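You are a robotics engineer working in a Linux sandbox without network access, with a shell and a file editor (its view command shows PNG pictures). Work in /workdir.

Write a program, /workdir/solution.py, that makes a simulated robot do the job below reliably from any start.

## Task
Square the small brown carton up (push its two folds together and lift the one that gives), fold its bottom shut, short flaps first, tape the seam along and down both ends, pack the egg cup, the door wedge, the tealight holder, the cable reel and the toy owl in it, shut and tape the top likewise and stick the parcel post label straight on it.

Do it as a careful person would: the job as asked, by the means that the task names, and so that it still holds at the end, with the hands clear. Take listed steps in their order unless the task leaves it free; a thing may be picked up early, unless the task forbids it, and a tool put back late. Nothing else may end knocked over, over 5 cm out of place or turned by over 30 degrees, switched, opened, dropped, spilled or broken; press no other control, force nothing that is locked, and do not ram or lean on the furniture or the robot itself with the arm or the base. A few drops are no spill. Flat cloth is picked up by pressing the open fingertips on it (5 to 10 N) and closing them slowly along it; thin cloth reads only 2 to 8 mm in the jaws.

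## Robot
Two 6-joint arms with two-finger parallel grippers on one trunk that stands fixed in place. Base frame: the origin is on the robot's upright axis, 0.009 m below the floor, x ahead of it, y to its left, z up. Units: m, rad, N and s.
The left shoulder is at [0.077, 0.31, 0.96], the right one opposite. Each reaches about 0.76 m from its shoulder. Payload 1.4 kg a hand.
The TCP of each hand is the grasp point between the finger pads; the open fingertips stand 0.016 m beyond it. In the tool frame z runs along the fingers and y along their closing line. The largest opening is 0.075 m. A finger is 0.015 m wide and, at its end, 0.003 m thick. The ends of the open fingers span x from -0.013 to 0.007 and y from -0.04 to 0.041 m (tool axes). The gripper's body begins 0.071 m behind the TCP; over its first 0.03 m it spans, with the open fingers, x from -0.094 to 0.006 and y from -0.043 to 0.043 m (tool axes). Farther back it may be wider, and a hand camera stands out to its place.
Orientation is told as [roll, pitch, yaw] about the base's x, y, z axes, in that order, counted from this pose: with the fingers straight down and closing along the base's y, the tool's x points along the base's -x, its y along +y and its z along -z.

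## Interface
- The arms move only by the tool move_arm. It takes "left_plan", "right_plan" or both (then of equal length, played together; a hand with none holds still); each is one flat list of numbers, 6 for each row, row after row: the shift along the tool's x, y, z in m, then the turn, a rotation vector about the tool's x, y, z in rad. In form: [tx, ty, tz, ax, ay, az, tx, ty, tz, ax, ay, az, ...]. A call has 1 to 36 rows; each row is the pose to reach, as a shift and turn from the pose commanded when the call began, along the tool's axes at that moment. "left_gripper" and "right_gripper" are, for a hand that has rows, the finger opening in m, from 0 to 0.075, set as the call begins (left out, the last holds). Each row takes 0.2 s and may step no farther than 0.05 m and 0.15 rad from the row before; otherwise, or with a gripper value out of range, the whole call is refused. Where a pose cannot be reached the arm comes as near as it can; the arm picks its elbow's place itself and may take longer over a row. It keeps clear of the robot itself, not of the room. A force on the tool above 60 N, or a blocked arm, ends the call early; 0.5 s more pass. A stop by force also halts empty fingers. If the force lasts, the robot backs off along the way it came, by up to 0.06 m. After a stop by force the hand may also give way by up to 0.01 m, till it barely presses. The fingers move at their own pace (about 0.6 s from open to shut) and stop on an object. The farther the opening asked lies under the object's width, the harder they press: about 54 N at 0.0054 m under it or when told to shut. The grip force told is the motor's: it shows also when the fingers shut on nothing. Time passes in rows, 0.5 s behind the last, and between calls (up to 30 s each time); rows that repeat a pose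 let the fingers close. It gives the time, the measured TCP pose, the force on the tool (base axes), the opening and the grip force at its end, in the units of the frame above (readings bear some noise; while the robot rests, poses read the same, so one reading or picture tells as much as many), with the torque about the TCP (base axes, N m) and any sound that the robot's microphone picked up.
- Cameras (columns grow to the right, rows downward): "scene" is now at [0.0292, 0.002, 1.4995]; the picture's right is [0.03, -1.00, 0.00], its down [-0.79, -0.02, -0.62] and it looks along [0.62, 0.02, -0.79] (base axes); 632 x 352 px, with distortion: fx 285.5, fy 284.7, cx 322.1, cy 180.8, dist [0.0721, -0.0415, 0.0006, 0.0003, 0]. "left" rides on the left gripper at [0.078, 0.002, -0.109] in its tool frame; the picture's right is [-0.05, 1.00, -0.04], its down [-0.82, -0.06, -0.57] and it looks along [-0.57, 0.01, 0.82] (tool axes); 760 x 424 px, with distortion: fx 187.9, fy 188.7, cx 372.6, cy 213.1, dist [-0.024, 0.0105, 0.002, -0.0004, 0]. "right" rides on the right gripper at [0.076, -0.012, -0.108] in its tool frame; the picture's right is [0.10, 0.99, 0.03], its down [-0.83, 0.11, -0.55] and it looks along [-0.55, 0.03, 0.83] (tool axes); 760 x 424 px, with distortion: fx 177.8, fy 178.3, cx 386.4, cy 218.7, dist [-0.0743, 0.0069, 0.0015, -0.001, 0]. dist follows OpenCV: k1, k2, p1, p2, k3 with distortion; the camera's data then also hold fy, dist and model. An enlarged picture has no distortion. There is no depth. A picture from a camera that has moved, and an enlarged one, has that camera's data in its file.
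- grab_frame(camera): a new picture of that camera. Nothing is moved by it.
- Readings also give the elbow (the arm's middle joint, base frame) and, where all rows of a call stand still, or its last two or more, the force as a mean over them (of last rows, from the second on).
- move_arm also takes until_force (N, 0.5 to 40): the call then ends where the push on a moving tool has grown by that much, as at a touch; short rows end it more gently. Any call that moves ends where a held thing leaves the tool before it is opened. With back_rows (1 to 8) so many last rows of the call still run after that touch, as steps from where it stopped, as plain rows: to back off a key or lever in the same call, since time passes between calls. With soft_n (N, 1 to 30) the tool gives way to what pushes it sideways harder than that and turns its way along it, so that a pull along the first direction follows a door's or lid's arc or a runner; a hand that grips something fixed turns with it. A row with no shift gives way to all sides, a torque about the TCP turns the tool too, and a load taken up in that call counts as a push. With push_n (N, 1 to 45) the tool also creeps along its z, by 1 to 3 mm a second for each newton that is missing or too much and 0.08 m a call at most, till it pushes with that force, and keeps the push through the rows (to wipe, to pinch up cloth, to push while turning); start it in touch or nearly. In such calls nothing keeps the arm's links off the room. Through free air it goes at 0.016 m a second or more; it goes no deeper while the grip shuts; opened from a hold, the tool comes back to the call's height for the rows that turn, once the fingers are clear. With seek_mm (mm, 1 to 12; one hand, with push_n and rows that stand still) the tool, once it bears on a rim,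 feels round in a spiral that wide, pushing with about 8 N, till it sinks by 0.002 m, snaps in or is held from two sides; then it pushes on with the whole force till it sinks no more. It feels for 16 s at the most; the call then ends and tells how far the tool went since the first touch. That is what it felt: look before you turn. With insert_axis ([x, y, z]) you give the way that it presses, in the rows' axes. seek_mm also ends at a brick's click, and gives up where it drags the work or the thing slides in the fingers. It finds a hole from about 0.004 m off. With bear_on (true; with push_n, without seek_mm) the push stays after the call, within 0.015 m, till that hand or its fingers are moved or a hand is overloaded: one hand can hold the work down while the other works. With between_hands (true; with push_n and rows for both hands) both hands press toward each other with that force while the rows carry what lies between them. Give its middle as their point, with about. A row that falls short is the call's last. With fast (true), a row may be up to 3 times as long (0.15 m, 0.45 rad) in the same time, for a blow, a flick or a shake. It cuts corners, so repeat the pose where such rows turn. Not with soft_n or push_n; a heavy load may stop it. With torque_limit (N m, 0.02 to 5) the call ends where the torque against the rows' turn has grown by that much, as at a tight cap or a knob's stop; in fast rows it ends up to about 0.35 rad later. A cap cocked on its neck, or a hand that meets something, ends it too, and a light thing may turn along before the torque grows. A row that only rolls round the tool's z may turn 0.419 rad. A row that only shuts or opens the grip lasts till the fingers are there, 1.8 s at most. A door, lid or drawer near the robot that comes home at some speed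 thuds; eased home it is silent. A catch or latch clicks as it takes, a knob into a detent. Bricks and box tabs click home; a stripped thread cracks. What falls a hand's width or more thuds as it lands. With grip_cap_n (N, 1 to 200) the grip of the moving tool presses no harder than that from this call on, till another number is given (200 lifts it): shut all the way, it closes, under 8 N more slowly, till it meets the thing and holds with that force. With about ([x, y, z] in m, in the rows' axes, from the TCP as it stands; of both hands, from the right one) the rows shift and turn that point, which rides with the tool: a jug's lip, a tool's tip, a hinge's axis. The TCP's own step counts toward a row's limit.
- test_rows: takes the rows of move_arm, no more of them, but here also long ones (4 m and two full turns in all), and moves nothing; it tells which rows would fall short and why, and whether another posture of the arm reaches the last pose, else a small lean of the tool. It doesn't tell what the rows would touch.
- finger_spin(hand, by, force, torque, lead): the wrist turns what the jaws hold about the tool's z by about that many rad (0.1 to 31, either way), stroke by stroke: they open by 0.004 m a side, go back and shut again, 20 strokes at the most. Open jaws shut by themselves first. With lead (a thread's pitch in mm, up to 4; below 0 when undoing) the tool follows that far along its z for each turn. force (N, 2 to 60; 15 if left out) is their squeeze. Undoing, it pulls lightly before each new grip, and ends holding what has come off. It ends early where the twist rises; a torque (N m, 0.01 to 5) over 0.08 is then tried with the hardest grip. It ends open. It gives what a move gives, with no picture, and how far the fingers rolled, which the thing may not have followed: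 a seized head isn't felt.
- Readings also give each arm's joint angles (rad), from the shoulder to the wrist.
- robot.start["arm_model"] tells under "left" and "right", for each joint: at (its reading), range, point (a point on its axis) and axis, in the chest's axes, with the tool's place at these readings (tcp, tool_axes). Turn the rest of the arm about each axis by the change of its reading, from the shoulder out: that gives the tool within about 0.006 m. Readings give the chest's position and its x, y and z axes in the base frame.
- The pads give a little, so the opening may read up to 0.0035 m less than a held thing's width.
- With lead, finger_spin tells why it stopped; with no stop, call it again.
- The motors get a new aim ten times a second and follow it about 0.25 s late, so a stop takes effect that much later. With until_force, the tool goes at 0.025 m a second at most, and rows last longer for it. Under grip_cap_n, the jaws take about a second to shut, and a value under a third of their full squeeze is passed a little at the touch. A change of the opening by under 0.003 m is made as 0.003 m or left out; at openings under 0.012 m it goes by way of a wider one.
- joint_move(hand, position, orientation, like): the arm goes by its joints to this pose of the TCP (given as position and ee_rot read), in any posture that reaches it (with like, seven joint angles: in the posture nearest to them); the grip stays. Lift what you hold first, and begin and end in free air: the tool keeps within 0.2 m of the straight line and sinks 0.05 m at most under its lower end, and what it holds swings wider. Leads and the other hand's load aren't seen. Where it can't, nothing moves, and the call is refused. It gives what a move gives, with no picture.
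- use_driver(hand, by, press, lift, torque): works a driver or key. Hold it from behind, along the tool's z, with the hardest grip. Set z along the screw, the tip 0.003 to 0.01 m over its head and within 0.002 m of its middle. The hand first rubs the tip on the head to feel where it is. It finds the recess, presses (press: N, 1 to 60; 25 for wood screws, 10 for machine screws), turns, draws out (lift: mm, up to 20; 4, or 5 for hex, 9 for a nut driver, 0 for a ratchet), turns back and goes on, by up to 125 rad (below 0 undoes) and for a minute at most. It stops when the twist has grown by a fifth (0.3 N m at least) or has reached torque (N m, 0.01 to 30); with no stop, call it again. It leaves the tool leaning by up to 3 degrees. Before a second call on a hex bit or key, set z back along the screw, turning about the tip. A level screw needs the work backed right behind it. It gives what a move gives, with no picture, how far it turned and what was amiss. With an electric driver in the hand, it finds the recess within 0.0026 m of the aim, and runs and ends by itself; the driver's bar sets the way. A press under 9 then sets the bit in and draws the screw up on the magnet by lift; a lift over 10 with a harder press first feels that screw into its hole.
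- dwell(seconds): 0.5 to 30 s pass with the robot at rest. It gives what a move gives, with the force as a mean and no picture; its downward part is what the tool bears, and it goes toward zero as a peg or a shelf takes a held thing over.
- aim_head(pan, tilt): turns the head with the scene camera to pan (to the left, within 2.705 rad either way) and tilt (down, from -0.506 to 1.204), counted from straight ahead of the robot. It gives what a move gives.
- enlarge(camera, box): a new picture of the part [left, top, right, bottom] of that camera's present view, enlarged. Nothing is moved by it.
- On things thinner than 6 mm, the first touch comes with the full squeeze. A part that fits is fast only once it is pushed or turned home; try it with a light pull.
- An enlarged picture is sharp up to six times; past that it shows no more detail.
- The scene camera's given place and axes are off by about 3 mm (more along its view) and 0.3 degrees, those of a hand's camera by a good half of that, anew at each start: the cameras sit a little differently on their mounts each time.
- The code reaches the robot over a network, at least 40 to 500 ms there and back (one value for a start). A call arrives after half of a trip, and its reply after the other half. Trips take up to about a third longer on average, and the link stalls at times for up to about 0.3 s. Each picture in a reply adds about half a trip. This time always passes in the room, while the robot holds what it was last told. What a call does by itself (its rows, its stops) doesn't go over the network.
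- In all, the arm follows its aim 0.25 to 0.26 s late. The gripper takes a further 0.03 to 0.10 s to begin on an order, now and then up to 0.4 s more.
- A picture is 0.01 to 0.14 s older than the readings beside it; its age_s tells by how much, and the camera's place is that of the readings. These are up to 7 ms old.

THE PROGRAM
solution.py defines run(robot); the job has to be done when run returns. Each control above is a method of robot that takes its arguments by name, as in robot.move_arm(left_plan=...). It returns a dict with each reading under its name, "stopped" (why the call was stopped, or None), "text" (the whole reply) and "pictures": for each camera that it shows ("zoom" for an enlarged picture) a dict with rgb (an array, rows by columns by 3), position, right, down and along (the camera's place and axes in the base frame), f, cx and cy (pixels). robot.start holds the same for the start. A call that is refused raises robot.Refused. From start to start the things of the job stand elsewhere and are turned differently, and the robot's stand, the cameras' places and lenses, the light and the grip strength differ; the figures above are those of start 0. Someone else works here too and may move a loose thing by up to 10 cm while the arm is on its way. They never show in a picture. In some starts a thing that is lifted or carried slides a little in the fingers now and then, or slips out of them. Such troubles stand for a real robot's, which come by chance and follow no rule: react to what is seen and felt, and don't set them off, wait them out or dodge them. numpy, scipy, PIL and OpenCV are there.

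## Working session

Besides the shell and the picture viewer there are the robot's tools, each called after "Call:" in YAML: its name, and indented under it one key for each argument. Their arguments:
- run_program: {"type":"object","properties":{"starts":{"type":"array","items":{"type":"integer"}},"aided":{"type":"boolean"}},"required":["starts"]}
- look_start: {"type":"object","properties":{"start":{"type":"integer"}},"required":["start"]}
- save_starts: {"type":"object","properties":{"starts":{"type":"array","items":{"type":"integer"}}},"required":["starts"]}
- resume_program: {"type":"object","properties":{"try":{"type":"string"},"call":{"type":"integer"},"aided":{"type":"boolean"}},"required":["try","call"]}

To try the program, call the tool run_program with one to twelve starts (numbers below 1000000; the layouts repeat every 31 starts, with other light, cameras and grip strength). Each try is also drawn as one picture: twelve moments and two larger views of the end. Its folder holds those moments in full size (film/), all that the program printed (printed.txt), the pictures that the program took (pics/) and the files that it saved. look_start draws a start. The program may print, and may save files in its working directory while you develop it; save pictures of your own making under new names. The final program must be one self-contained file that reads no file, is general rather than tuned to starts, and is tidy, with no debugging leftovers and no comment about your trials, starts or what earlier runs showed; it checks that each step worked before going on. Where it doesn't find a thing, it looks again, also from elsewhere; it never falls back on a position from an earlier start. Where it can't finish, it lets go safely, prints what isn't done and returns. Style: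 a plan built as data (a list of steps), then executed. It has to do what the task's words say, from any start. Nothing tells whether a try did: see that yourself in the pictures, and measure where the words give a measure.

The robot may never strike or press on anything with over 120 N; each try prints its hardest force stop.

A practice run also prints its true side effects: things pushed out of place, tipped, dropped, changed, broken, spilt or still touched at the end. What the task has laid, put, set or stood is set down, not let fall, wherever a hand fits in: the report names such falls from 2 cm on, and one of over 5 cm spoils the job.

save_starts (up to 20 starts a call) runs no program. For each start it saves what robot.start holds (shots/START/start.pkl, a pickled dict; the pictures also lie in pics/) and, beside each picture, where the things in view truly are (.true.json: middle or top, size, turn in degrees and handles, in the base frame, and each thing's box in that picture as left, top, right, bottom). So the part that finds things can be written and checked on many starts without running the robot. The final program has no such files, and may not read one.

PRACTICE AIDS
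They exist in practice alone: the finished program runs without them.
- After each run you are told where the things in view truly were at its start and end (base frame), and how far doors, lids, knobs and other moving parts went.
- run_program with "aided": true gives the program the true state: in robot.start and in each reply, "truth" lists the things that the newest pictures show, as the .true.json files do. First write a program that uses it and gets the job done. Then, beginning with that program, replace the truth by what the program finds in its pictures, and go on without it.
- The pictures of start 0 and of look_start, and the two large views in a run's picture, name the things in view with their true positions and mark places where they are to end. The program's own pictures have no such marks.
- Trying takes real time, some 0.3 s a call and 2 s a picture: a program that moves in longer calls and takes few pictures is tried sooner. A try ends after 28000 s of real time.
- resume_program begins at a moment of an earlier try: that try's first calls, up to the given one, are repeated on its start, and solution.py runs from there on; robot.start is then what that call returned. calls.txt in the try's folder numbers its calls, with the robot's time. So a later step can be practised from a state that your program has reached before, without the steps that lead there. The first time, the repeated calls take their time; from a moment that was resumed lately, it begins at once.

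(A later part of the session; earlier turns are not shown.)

```bash
cd /workdir && cat src/tape.py src/pack.py src/fold.py src/label.py src/bench0.py
```

```text
from handle import *  # LOCAL

# ---------------------------------------------------------------- the tape gun

# The gun's axes: the origin in its handle, x toward its roller and z along its roll's axle.
ROLLER, ROLLER_RADIUS = vec(0.235, -0.033, 0), 0.0125
GUN_BALLS = np.array([[x, 0, 0, .021] for x in (-.045, -.015, .015, .05)] +
                     [[.129 + .028 * math.cos(a), .0265 + .028 * math.sin(a), 0, .033] for a in np.arange(6) * math.pi / 3] +
                     [[.19, -.015, -.005, .026], [.225, -.025, .012, .02], [.225, -.025, -.012, .02]])
CARRYING = Pose([0.03, 0, -0.006], axes(leaning(AHEAD, 10 * DEG), -AHEAD))
TAPING = Pose([0.03, 0, -0.006], axes(leaning(AHEAD, 5 * DEG), AHEAD))


def gun_boxes(gun):
    return [Box(gun * Pose([.005, 0, 0]), (.066, .013, .018)), Box(gun * Pose([.125, .0265, 0]), (.057, .053, .029)),
            Box(gun * Pose([.21, -.015, 0]), (.04, .032, .029))]


def take_gun(bench, grasp=TAPING):
    rig = bench.rig
    pose = bench.find_gun() * grasp
    rig.travel('right', pose.back(0.08), 0.06)
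    rig.move({'right': pose}, step=0.015, rest=1)
    rig.grip('right', 0, 5, grip_cap_n=200)
    if not 0.017 < rig.width('right') < 0.028:
        raise Failed('the tape gun is not in the hand')
    bench.grasp = grasp
    rig.payload['right'] = (5.2, grasp.local([0.1, 0.01, 0]))
    rig.held['right'] = np.c_[grasp.local(GUN_BALLS[:, :3]), GUN_BALLS[:, 3]]
    del rig.obstacles['gun']
    rig.move({'right': pose.moved(0.06 * UP)}, step=0.015, rest=1)


def lay_gun(bench, place):
    rig = bench.rig
    pose = place * bench.grasp
    rig.travel('right', pose.moved(0.05 * UP))
    rig.move({'right': pose}, step=0.008, rest=1)
    rig.payload['right'], rig.held['right'], bench.grasp = (0.0, np.zeros(3)), None, None
    rig.move({'right': pose}, rest=2)
    rig.grip('right', 0.06)
    rig.move({'right': pose.back(0.08)})
    bench.gun = place
    bench.find_gun()


def lay_strip(bench):
    """The left hand holds the flaps shut while the gun rolls up the right end and along the seam, past its middle."""
    rig, lid = bench.rig, bench.carton.lid()
    way = -lid.R[:, 0]
    wall = -Carton.LENGTH / 2 - Carton.BOARD - ROLLER_RADIUS

    def holding(height, force, turn, tilt):
        toward = rot(UP, turn * DEG) @ -way
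        return Aim(fingertips(lid.at(-0.085, 0, height), leaning(toward, tilt * DEG), -toward), -force * UP)

    def rolling(along, height, lean, push=0.0, press=0.0):
        axle = np.cross(UP, way)
        x = rot(axle, lean * DEG) @ -UP
        R = np.column_stack([x, np.cross(axle, x), axle])
        gun = Pose(lid.at(-along, 0, height) - R @ ROLLER, R)
        return Aim(gun * bench.grasp, push * way - press * UP, bench.grasp.local(ROLLER))

    def roll(*aims):
        rig.move({'right': list(aims)}, step=0.008, turn=0.06, rest=2)
        peek(bench, np.round(lid.local((rig.pose('right') * bench.grasp.inv()).at(ROLLER)), 4))  # DEV

    hold, _ = choose(rig, 'left', {(turn, tilt): abs(turn) / 60 + abs(tilt - 40) / 50 for turn in (0, 10, 20, 30) for tilt in (35, 45, 55, 65)},
                     lambda *o: [holding(0.075, 0, *o), holding(0, 0, *o)], 0.06, None, ('carton', 'arm'))
    rig.travel('left', holding(0.075, 0, *hold), 0.06)
    rig.move({'left': [holding(0.045, 0, *hold), holding(0.03, 10, *hold), holding(0.002, 18, *hold), holding(0.002, 24, *hold)]}
             if bench.carton.flaps[1, NEAR] < 80 * DEG else {'left': [holding(0.002, 0, *hold), holding(0.002, 22, *hold)]}, step=0.01, rest=1)
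    bench.expect(bench.carton.folded(dict.fromkeys(range(4), 90)))
    rig.travel('right', rolling(wall - 0.025, -0.06, -25))
    roll(rolling(wall, -0.06, -25), rolling(wall, -0.06, -25, 4))
    roll(rolling(wall, -0.01, -25, 4), rolling(wall + 0.003, 0.005, -25, 2), rolling(wall + 0.01, 0.02, -20), rolling(-0.104, 0.018, -10))
    roll(rolling(-0.104, ROLLER_RADIUS, 0), rolling(-0.104, ROLLER_RADIUS, 0, 0, 7), rolling(0.03, ROLLER_RADIUS, 0, 1, 7))
    roll(rolling(0.03, 0.03, -5), rolling(0.01, 0.145, -25))
    rig.move({'left': [holding(0.002, 0, *hold), holding(0.05, 0, *hold)]}, step=0.012)
from tape import *  # LOCAL

# ---------------------------------------------------------------- packing

# Where each thing goes on the carton's floor, and the tilt at which the hand fits in with it there.
SLOTS = {'egg cup': (0.005, -0.008, 0), 'door wedge': (0.053, 0.034, 30), 'tealight holder': (-0.056, -0.034, 32),
         'cable reel': (0.058, -0.032, 32), 'toy owl': (-0.04, 0.038, 22)}


def gripping(item, yaw, tilt):
    """The hand on a thing from above, tilted toward its camera's side, which faces this yaw (degrees)."""
    side = heading(yaw * DEG)
    return Pose(item.pose.p + (max(0.022, 2 * item.half[2] - 0.016) - item.half[2]) * UP, axes(leaning(-side, tilt * DEG), side))


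def grip_yaws(item):
    """A long thing is taken across its width, a round one from any side."""
    if item.half[0] > 1.5 * item.half[1]:
        return bearing(item.pose.R[:, 0]) / DEG + vec(0, 180)
    return range(0, 360, 15)


def grip_for_packing(bench, name, item):
    """The right hand's best grip on a thing, at the tilt that it is packed with, and its cost."""
    tilt = SLOTS[name][2]
    others = [box for other, box in bench.items.items() if other != name]
    (yaw,), cost = choose(bench.rig, 'right', {(yaw,): 0 for yaw in grip_yaws(item)},
                          lambda yaw: [gripping(item, yaw, tilt), gripping(item, yaw, tilt).moved(0.07 * UP)],
                          min(0.075, 2 * item.half[1] + 0.026), [others] * 2, ('table', 'order tray', 'arm', *ITEMS))
    return gripping(item, yaw, tilt), cost


def pick(bench, hand, name, pose):
    rig, item = bench.rig, bench.items[name]
    rig.travel(hand, pose.moved(0.06 * UP), min(0.075, 2 * item.half[1] + 0.026))
    rig.move({hand: pose.moved(0.035 * UP)}, step=0.015)
    rig.true_up(hand)
    rig.move({hand: pose}, step=0.012, rest=1)
    rig.grip(hand, 0, 7, grip_cap_n=14)
    log('pick', hand, name, rig.width(hand), 2 * item.half[1], rig.pose(hand).p - pose.p)  # DEV
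    if abs(rig.width(hand) - 2 * item.half[1]) > 0.015:
        raise Failed('the %s is not in the hand' % name)
    del rig.obstacles[name]
    ends = item.pose.at(np.outer((-1, 1), (item.half[0] - item.half[1], 0, 0)))
    rig.held[hand] = np.c_[pose.local(ends), np.full(2, item.half[1] + 0.003)]
    rig.move({hand: pose.moved(0.07 * UP)}, step=0.015)


def release(bench, hand):
    rig = bench.rig
    rig.grip(hand, min(0.075, rig.width(hand) + 0.012))
    rig.held[hand] = None


def pass_over(bench, name):
    """The left hand sets a thing down where the right one reaches it."""
    rig, item = bench.rig, bench.items[name]
    others = [box for other, box in bench.items.items() if other != name]
    spot = np.r_[bench.relay, bench.level + item.half[2]]

    def poses(yaw, tilt, turn):
        moved = Box(Pose(spot), item.half)
        return [gripping(item, yaw, tilt), gripping(item, yaw, tilt).moved(0.07 * UP),
                gripping(moved, turn, tilt).moved(0.06 * UP), gripping(moved, turn, tilt)]

    turns = {turn: grip_for_packing(bench, name, Box(Pose(spot, rot(UP, turn * DEG)), item.half))[1] for turn in range(120, 196, 15)}
    options = {(yaw, tilt, turn): abs(tilt - 20) / 100 + cost
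               for yaw in grip_yaws(item) for tilt in range(10, 61, 10) for turn, cost in turns.items()}
    (yaw, tilt, turn), _ = choose(rig, 'left', options, poses, min(0.075, 2 * item.half[1] + 0.026),
                                  [others] * 4, ('table', 'order tray', 'arm', *ITEMS))
    way = poses(yaw, tilt, turn)
    pick(bench, 'left', name, way[0])
    rig.travel('left', way[2])
    rig.move({'left': way[3].moved(-0.004 * UP)}, step=0.01, rest=1)
    release(bench, 'left')
    rig.move({'left': way[2]}, step=0.015)
    rig.obstacles[name] = [Box(Pose(spot, rot(UP, (turn - yaw) * DEG) @ item.pose.R), item.half)]
    park(rig, ['left'])


def way_in(bench, pose, opening):
    """Poses that lead down to this one in the carton, keeping the hand off its flaps as far as there is room."""
    rig, carton = bench.rig, bench.carton
    middles, radii = rig.balls('right', rig.arm['right'].inverse([pose])[0][0], opening)
    local, inner = carton.pose.local(middles), vec(Carton.LENGTH, Carton.WIDTH) / 2
    way = []
    for lift, margins in ((0.2, (.03, .03)), (0.16, (.03, .03)), (0.125, (.02, .03)), (0.09, (.02, .02)), (0.06, (.02, .01))):
        low = local[:, 2] - radii + min(lift, 0.16) < Carton.HEIGHT / 2 + Carton.FLAP + 0.02
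        least = margins - inner - (local[low, :2] - radii[low, None]).min(0)
        most = inner - margins - (local[low, :2] + radii[low, None]).max(0)
        shift = np.where(least < most, np.clip(0, least, most), (least + most) / 2)
        way.append(pose.moved(carton.pose.R @ np.r_[shift, lift]))
    log('way in', np.round([carton.pose.local(w.p) for w in way], 3).tolist())  # DEV
    return way + [pose.moved(0.045 * UP), pose.moved(-0.003 * UP)]


def pack(bench, name):
    rig = bench.rig
    x, y, tilt = SLOTS[name]

    pose, cost = grip_for_packing(bench, name, bench.find_item(name))
    if cost > 0.6:
        pass_over(bench, name)
        pose, cost = grip_for_packing(bench, name, bench.find_item(name))
    item, carton = bench.items[name], bench.find_carton()
    pick(bench, 'right', name, pose)
    slot = Box(Pose(np.r_[carton.pose.at(x, y, 0)[:2], bench.level + 0.008 + item.half[2]]), item.half)
    along = carton.pose.R[:, 0]
    way = way_in(bench, gripping(slot, bearing(-x * along) / DEG, tilt).turned(along, 4.5 * y), rig.width('right'))
    rig.travel('right', way[0])
    for w in way[1:]:  # DEV
        rig.move({'right': w}, step=0.012, rest=1); state(bench, np.round((rig.pose('right').p - w.p) * 1000))  # DEV
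    peek(bench)  # DEV
    release(bench, 'right')
    rig.move({'right': way[::-1]}, step=0.015)
    bench.packed.append(name)
    del bench.items[name]
    rig.look('right'); log(name, carton.pose.local(rig.T[name]['centre']), rig.T[name]['tilt'])  # DEV
    park(rig, ['right'])
from handle import *  # LOCAL

# ---------------------------------------------------------------- folding the flaps


def wait(rig, seconds):
    for _ in range(math.ceil(seconds / 30)):
        rig.call('dwell', seconds=min(seconds, 30))


def part_way(way, place):
    k = min(int(place), len(way) - 2)
    return way[k].toward(way[k + 1], place - k)


def bend(bench, ways, leaders):
    """Plays the touches only as fast as the leading fingertips get on, keeping those on their arcs."""
    rig, last = bench.rig, len(ways['left']) - 1
    places = np.linspace(0, last, 10 * last + 1)
    arcs = {h: np.array([part_way(ways[h], place).at(TIP) for place in places]) for h in leaders}
    done, gain, offsets = 0.0, 1.0, {h: np.zeros(3) for h in ways}
    for _ in range(3 * last):
        goal, reached = min(done + 1.1, last), []
        rig.move({h: Aim(part_way(way, goal).moved(offsets[h]), np.clip(gain * part_way(way, min(done + 0.8, last)).force, -24, 24))
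                  for h, way in ways.items()}, step=0.01, turn=0.09, rest=1)
        for h in leaders:
            misses = arcs[h] - rig.pose(h).at(TIP)
            k = norm(misses).argmin()
            offsets[h] = np.clip(offsets[h] + 0.8 * misses[k], -0.02, 0.02)
            reached.append(places[k])
            state(bench, '%.1f %.1f gain %.2f %s' % (goal, places[k], gain, np.round(misses[k] * 1000)))  # DEV
        if goal == last and min(reached) > last - 0.35:
            return
        if min(reached) < goal - 0.3:
            gain = min(1.5, 1.1 * gain)
        done = min(reached)
    raise Failed('a flap does not give')


def lift_off(bench, carton):
    """Takes both hands up and away from the carton, which should now be like this, and looks at it."""
    rig = bench.rig
    rig.move({h: [eased(rig.aim[h]), rig.aim[h].moved(0.07 * UP)] for h in HANDS}, step=0.015)
    bench.expect(carton)
    park(rig)
    return bench.find_carton()


def folding(carton, side, force, along=0.0):
    """Touches that fold a flap level (the far one by its edge), those that back the opposite wall, and the scenes."""
    outward, pushes, backs, scenes = -carton.wall(side).R[:, 1], [], [], []
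    for angle, share in zip(np.linspace(carton.flaps[1, side] / DEG, 90, 7), (0.15, 0.8, 1, 1, 1, 1, 1.3)):
        bent, slope = carton.folded({side: angle}), (max(angle, 42) if side == FAR else angle) * DEG
        point = bent.on_flap(side, 0, Carton.FLAP, along)[0] + 0.013 * leaning(outward, slope)
        pushes.append(Touch(point, share * force * leaning(outward, slope - 90 * DEG), side == FAR and angle < 50))
        backs.append(Touch(*carton.on_wall(side ^ 1, 0.3 + share * force * math.cos(slope), 0.035, -along / 3)))
        scenes.append(bent.panels())
    return pushes, backs, scenes


def crease_short_flap(bench, side):
    rig, carton, hand = bench.rig, bench.carton, HANDS[side]
    pushes, backs, scenes = folding(carton, side, 4.0)
    ways = steer(rig, {hand: pushes, OTHER[hand]: backs}, scenes)
    stroke(rig, {h: way[:1] for h, way in ways.items()})
    bend(bench, ways, [hand])
    peek(bench)  # DEV
    rig.move({h: [eased(way[-1]), eased(way[-1], 0.07 if h == hand else 0.025)] for h, way in ways.items()}, step=0.015)
    bench.expect(carton.folded({side: 47}))
    bench.find_carton()


def set_short_flaps(bench, peak, seconds):
    """Card springs back, so both short flaps are bent well past level and held there."""
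    rig, carton = bench.rig, bench.carton
    cartons = [carton.folded({LEFT_END: angle, RIGHT_END: angle}) for angle in np.linspace(carton.flaps[1, :2].min() / DEG, peak, 7)]
    ways = steer(rig, {hand: [Touch(*c.on_flap(side, min(4, 1 + 1.5 * k))) for k, c in enumerate(cartons)]
                       for side, hand in enumerate(HANDS)}, [c.panels() for c in cartons])
    stroke(rig, {h: way[:1] for h, way in ways.items()})
    bend(bench, ways, HANDS)
    wait(rig, seconds)
    peek(bench, 'held')  # DEV
    rig.move({h: [eased(aim, 0.004) for aim in ways[h][:1:-1]] for h in HANDS}, step=0.012)
    lift_off(bench, carton.folded({LEFT_END: 90, RIGHT_END: 90}))


def fold_long_flaps(bench):
    """The right hand draws the far flap in and pins it while the left one folds the near flap."""
    rig, carton = bench.rig, bench.carton
    drawn, backed, before = folding(carton, FAR, 6.3, -0.03)
    pushed, backs, after = folding(carton.folded({FAR: 90}), NEAR, 5.5, -0.01)
    pinned = [Touch(drawn[-1].point, 0.5 * back.force - 22 * UP) for back in backs]
    left, right = steer(rig, {'left': backed + pushed, 'right': drawn + pinned}, before + after).values()
    stroke(rig, {'left': left[:1], 'right': right[:1]})
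    bend(bench, {'left': left[:7], 'right': right[:7]}, ['right'])
    rig.move({'left': [eased(left[6], 0.025), eased(left[7], 0.025)], 'right': right[7]}, step=0.012)
    rig.true_up('left')
    peek(bench)  # DEV
    bend(bench, {'left': left[7:], 'right': right[7:]}, ['left'])
    peek(bench)  # DEV
    wait(rig, 30)
    lift_off(bench, carton.folded({FAR: 52, NEAR: 52}))
from handle import *  # LOCAL

# ---------------------------------------------------------------- the label

# The label's axes: the origin in its middle, x from the end that is pinched to the other and z out of its print.
LABEL_LENGTH, LABEL_WIDTH, LABEL_BITE = 0.114, 0.076, 0.014


def label_grip(label, side, slant, pitch, slope=0):
    """The hand on the label's end, which it bends up by pitch, while the label rises by slope from its other end."""
    point = label.at(LABEL_LENGTH / 2, 0, 0) - (LABEL_LENGTH - LABEL_BITE) * leaning(label.R[:, 0], (90 - slope) * DEG)
    R = label.R @ rot(LEFT, pitch * DEG) @ rot(UP, slant * DEG)
    return fingertips(point, R[:, 0], side * R[:, 1])


def label_place(lid, end, flap):
    return lid * Pose([0, 0.033 * flap, 0], rot(UP, end * DEG))


def plan_label(bench, label, turns):
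    """The hand, grip, place and turn of the carton that suit both taking the label and laying it."""
    rig, lid, plans = bench.rig, bench.carton.lid(), []
    for hand, side, slant in itertools.product(HANDS, (1, -1), (0, -20, 20, -40, 40)):
        def taking(pitch):
            pose = label_grip(label, side, slant, pitch)
            return [pose.moved(-0.035 * label.R[:, 0]), pose, label_grip(label, side, slant, pitch, 50).moved(0.04 * UP)]

        def laying(pitch, end, flap, turn):
            place = label_place(lid.turned(UP, turn * DEG), end, flap)
            pose = label_grip(place, side, slant, pitch, 5)
            return [label_grip(place, side, slant, pitch, pitch + 15).moved(0.03 * UP), pose, pose.back(0.04)]

        take, first = choose(rig, hand, {(pitch,): pitch / 100 for pitch in (12, 20, 28, 36)}, taking, 0.036,
                             [rig.obstacles['label feeder']] * 3, ('label feeder', 'arm'))
        options = {option: option[0] / 100 + (option[2] > 0) / 10 + (option[3] != 0) / 2
                   for option in itertools.product((22, 32, 42), (0, 180), (-1, 1), turns)}
        lay, second = choose(rig, hand, options, laying, 0.015, None, ('carton', 'arm'))
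        plans.append((first + second + abs(slant) / 150, hand, (side, slant), take[0], lay))
    log('label plan', min(plans))  # DEV
    return min(plans)[1:]


def dab(rig, way, press):
    """Presses one spot after another; wiping would drag the carton along."""
    (hand, aims), = way.items()
    rows = [row for aim in aims for row in (eased(aim, 0.012), eased(aim), aim, aim, aim, eased(aim), eased(aim, 0.012))]
    rig.move({hand: rows[:-2] + [Aim(aims[-1], -press * UP)] if press else rows}, step=0.008, rest=1)


def stick_label(bench):
    rig = bench.rig
    label = bench.find_label()
    turn = plan_label(bench, label, range(-90, 90, 15))[-1][-1]
    set_carton(bench, bench.spot, bearing(bench.carton.pose.R[:, 0]) + turn * DEG, 0.025)
    hand, grip, first_pitch, (pitch, end, flap, _) = plan_label(bench, label, [0])
    place, presser = label_place(bench.carton.lid(), end, flap), OTHER[hand]

    def see(tag):  # DEV
        g=rig; lid=bench.carton.lid(); bench.view_of(lid.p,.25); t=g.T['parcel post label']; log('>>',tag,*[np.round(place.local(g.pose(h).at(0,0,.016)),3) for h in HANDS],*[np.round(g.force(h),1) for h in HANDS],np.round(place.local(t['centre']),3),t['yaw'],t['tilt'],t['foot_top_z'],g.T['carton']['centre'],g.T['carton']['yaw'])  # DEV
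    pose = label_grip(label, *grip, first_pitch)
    rig.travel(hand, pose.moved(-0.035 * label.R[:, 0]), 0.036)
    rig.true_up(hand)
    rig.move({hand: pose}, step=0.01, rest=1)
    rig.grip(hand, 0, 6, grip_cap_n=30)
    rig.move({hand: [label_grip(label, *grip, first_pitch, slope) for slope in (15, 30, 50)]}, step=0.006)
    rig.move({hand: rig.aim[hand].moved(0.04 * UP)}, step=0.006, rest=1)
    rig.held[hand] = np.c_[rig.aim[hand].local([label.at(u, v, 0.097 - u) for u in (0.045, 0.015) for v in (-0.02, 0.02)]), [0.025] * 4]
    rig.travel(hand, label_grip(place, *grip, pitch, pitch + 15).moved(0.03 * UP))
    rig.true_up(hand)
    rig.held[hand] = None
    see('hover'); checkpoint(rig, bench)  # DEV
    rig.move({hand: [label_grip(place, *grip, pitch, slope) for slope in np.linspace(pitch + 15, 4, 5)]}, step=0.006, rest=1)
    see('laid')  # DEV
    spots = [Touch(place.at(u, 0, 0), -8 * UP) for u in np.linspace(0.05, -0.05, 8)]
    aims = steer(rig, {presser: spots[:5]}, [bench.carton.panels()] * 5)[presser]
    bring(rig, {presser: eased(aims[0], 0.025)})
    dab(rig, {presser: aims}, 20)
    see('pressed'); checkpoint(rig, bench)  # DEV
    rig.grip(hand, 0.012)
    see('open')  # DEV
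    for d in (0.015, 0.015, 0.02):  # DEV
        rig.move({hand: rig.aim[hand].back(d)}, step=0.004, rest=1); see('back')  # DEV
    park(rig, [hand])
    see('parked')  # DEV
    rig.move({presser: [eased(aims[-1]), eased(aims[-1], 0.012)]}, step=0.008)
    dab(rig, {presser: [Aim(aims[-1].moved(spot.point - spots[4].point), spot.force) for spot in spots[5:]]}, 0)
    park(rig)
    see('done')  # DEV
from touch import *  # LOCAL
# stand-in for the perception, from the truth (development only)
ITEMS = ('egg cup', 'door wedge', 'tealight holder', 'cable reel', 'toy owl')
def tbox(t,extra=0): return Box(Pose(vec(*t['centre'])+[0,0,extra/2],rot(UP,t['yaw']*DEG)),vec(*t['size'])/2+[0,0,extra/2])
class Bench:
    def view_of(self, P, half=0.42):
        g=self.rig; v=zoom_at(g,'scene',P,g.wide.K[0,0]*half,g.wide); v.pose=v.pose.moved(getattr(g,'bias',0)); return v
    def expect(self, carton):
        self.carton = carton.renamed(); self.rig.obstacles['carton'] = carton.panels()
    def find_carton(self):
        C=self.carton; g=self.rig; v=self.view_of(C.pose.p)
        def make(x): return Carton(Pose(C.pose.p+vec(x[0],x[1],0),rotv([x[4],x[5],x[2]])@C.pose.R),C.corner+x[3],C.flaps+x[6:].reshape(2,4)).resting(self.level)
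        x,s=fit_outline([v],self.level,lambda x:make(x).panels(),np.r_[.02,.02,.15,.15,.01,.01,np.where(np.abs(C.flaps.ravel()-math.pi/2)<.1,.001,.1)],(0.07,0.04,0.02,0.01,0.005))
        self.expect(make(x)); c=self.carton
        log('carton',c.pose.p,'yaw %.1f corner %.1f'%(bearing(c.pose.R[:,0])/DEG,c.corner/DEG),np.round(c.flaps/DEG).ravel(),'%.2f'%s,'off',np.round(x[:2]*1000),'%.1f |'%(x[2]/DEG),g.T['carton']['yaw'],angles(g))
        return c
    def find_gun(self):
        self.rig.obstacles['gun']=gun_boxes(self.gun); return self.gun
    def find_item(self, name):
        self.view_of(vec(.47,0,self.level),.35); g=self.rig
        for n in ITEMS:
            if n not in self.packed: self.items[n]=tbox(g.T[n]); g.obstacles[n]=[self.items[n]]
        return self.items[name]
    def find_label(self):
        t=self.rig.T['parcel post label']; self.label=Pose(t['centre'],rot(UP,(t['yaw']+90)*DEG)); return self.label
def state(b,tag=''):
    g=b.rig; c=g.T['carton']; log('>>',tag,angles(g),c['centre'],c['yaw'],c['tilt'],*[np.round(g.force(h),1) for h in HANDS])
def peek(b,tag='',half=0.42): b.view_of(b.carton.pose.p,half); state(b,tag)
def again(robot,run,n):
    b=restore(run,n); b.rig.robot=robot; b.rig.berth=.025; return b
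```

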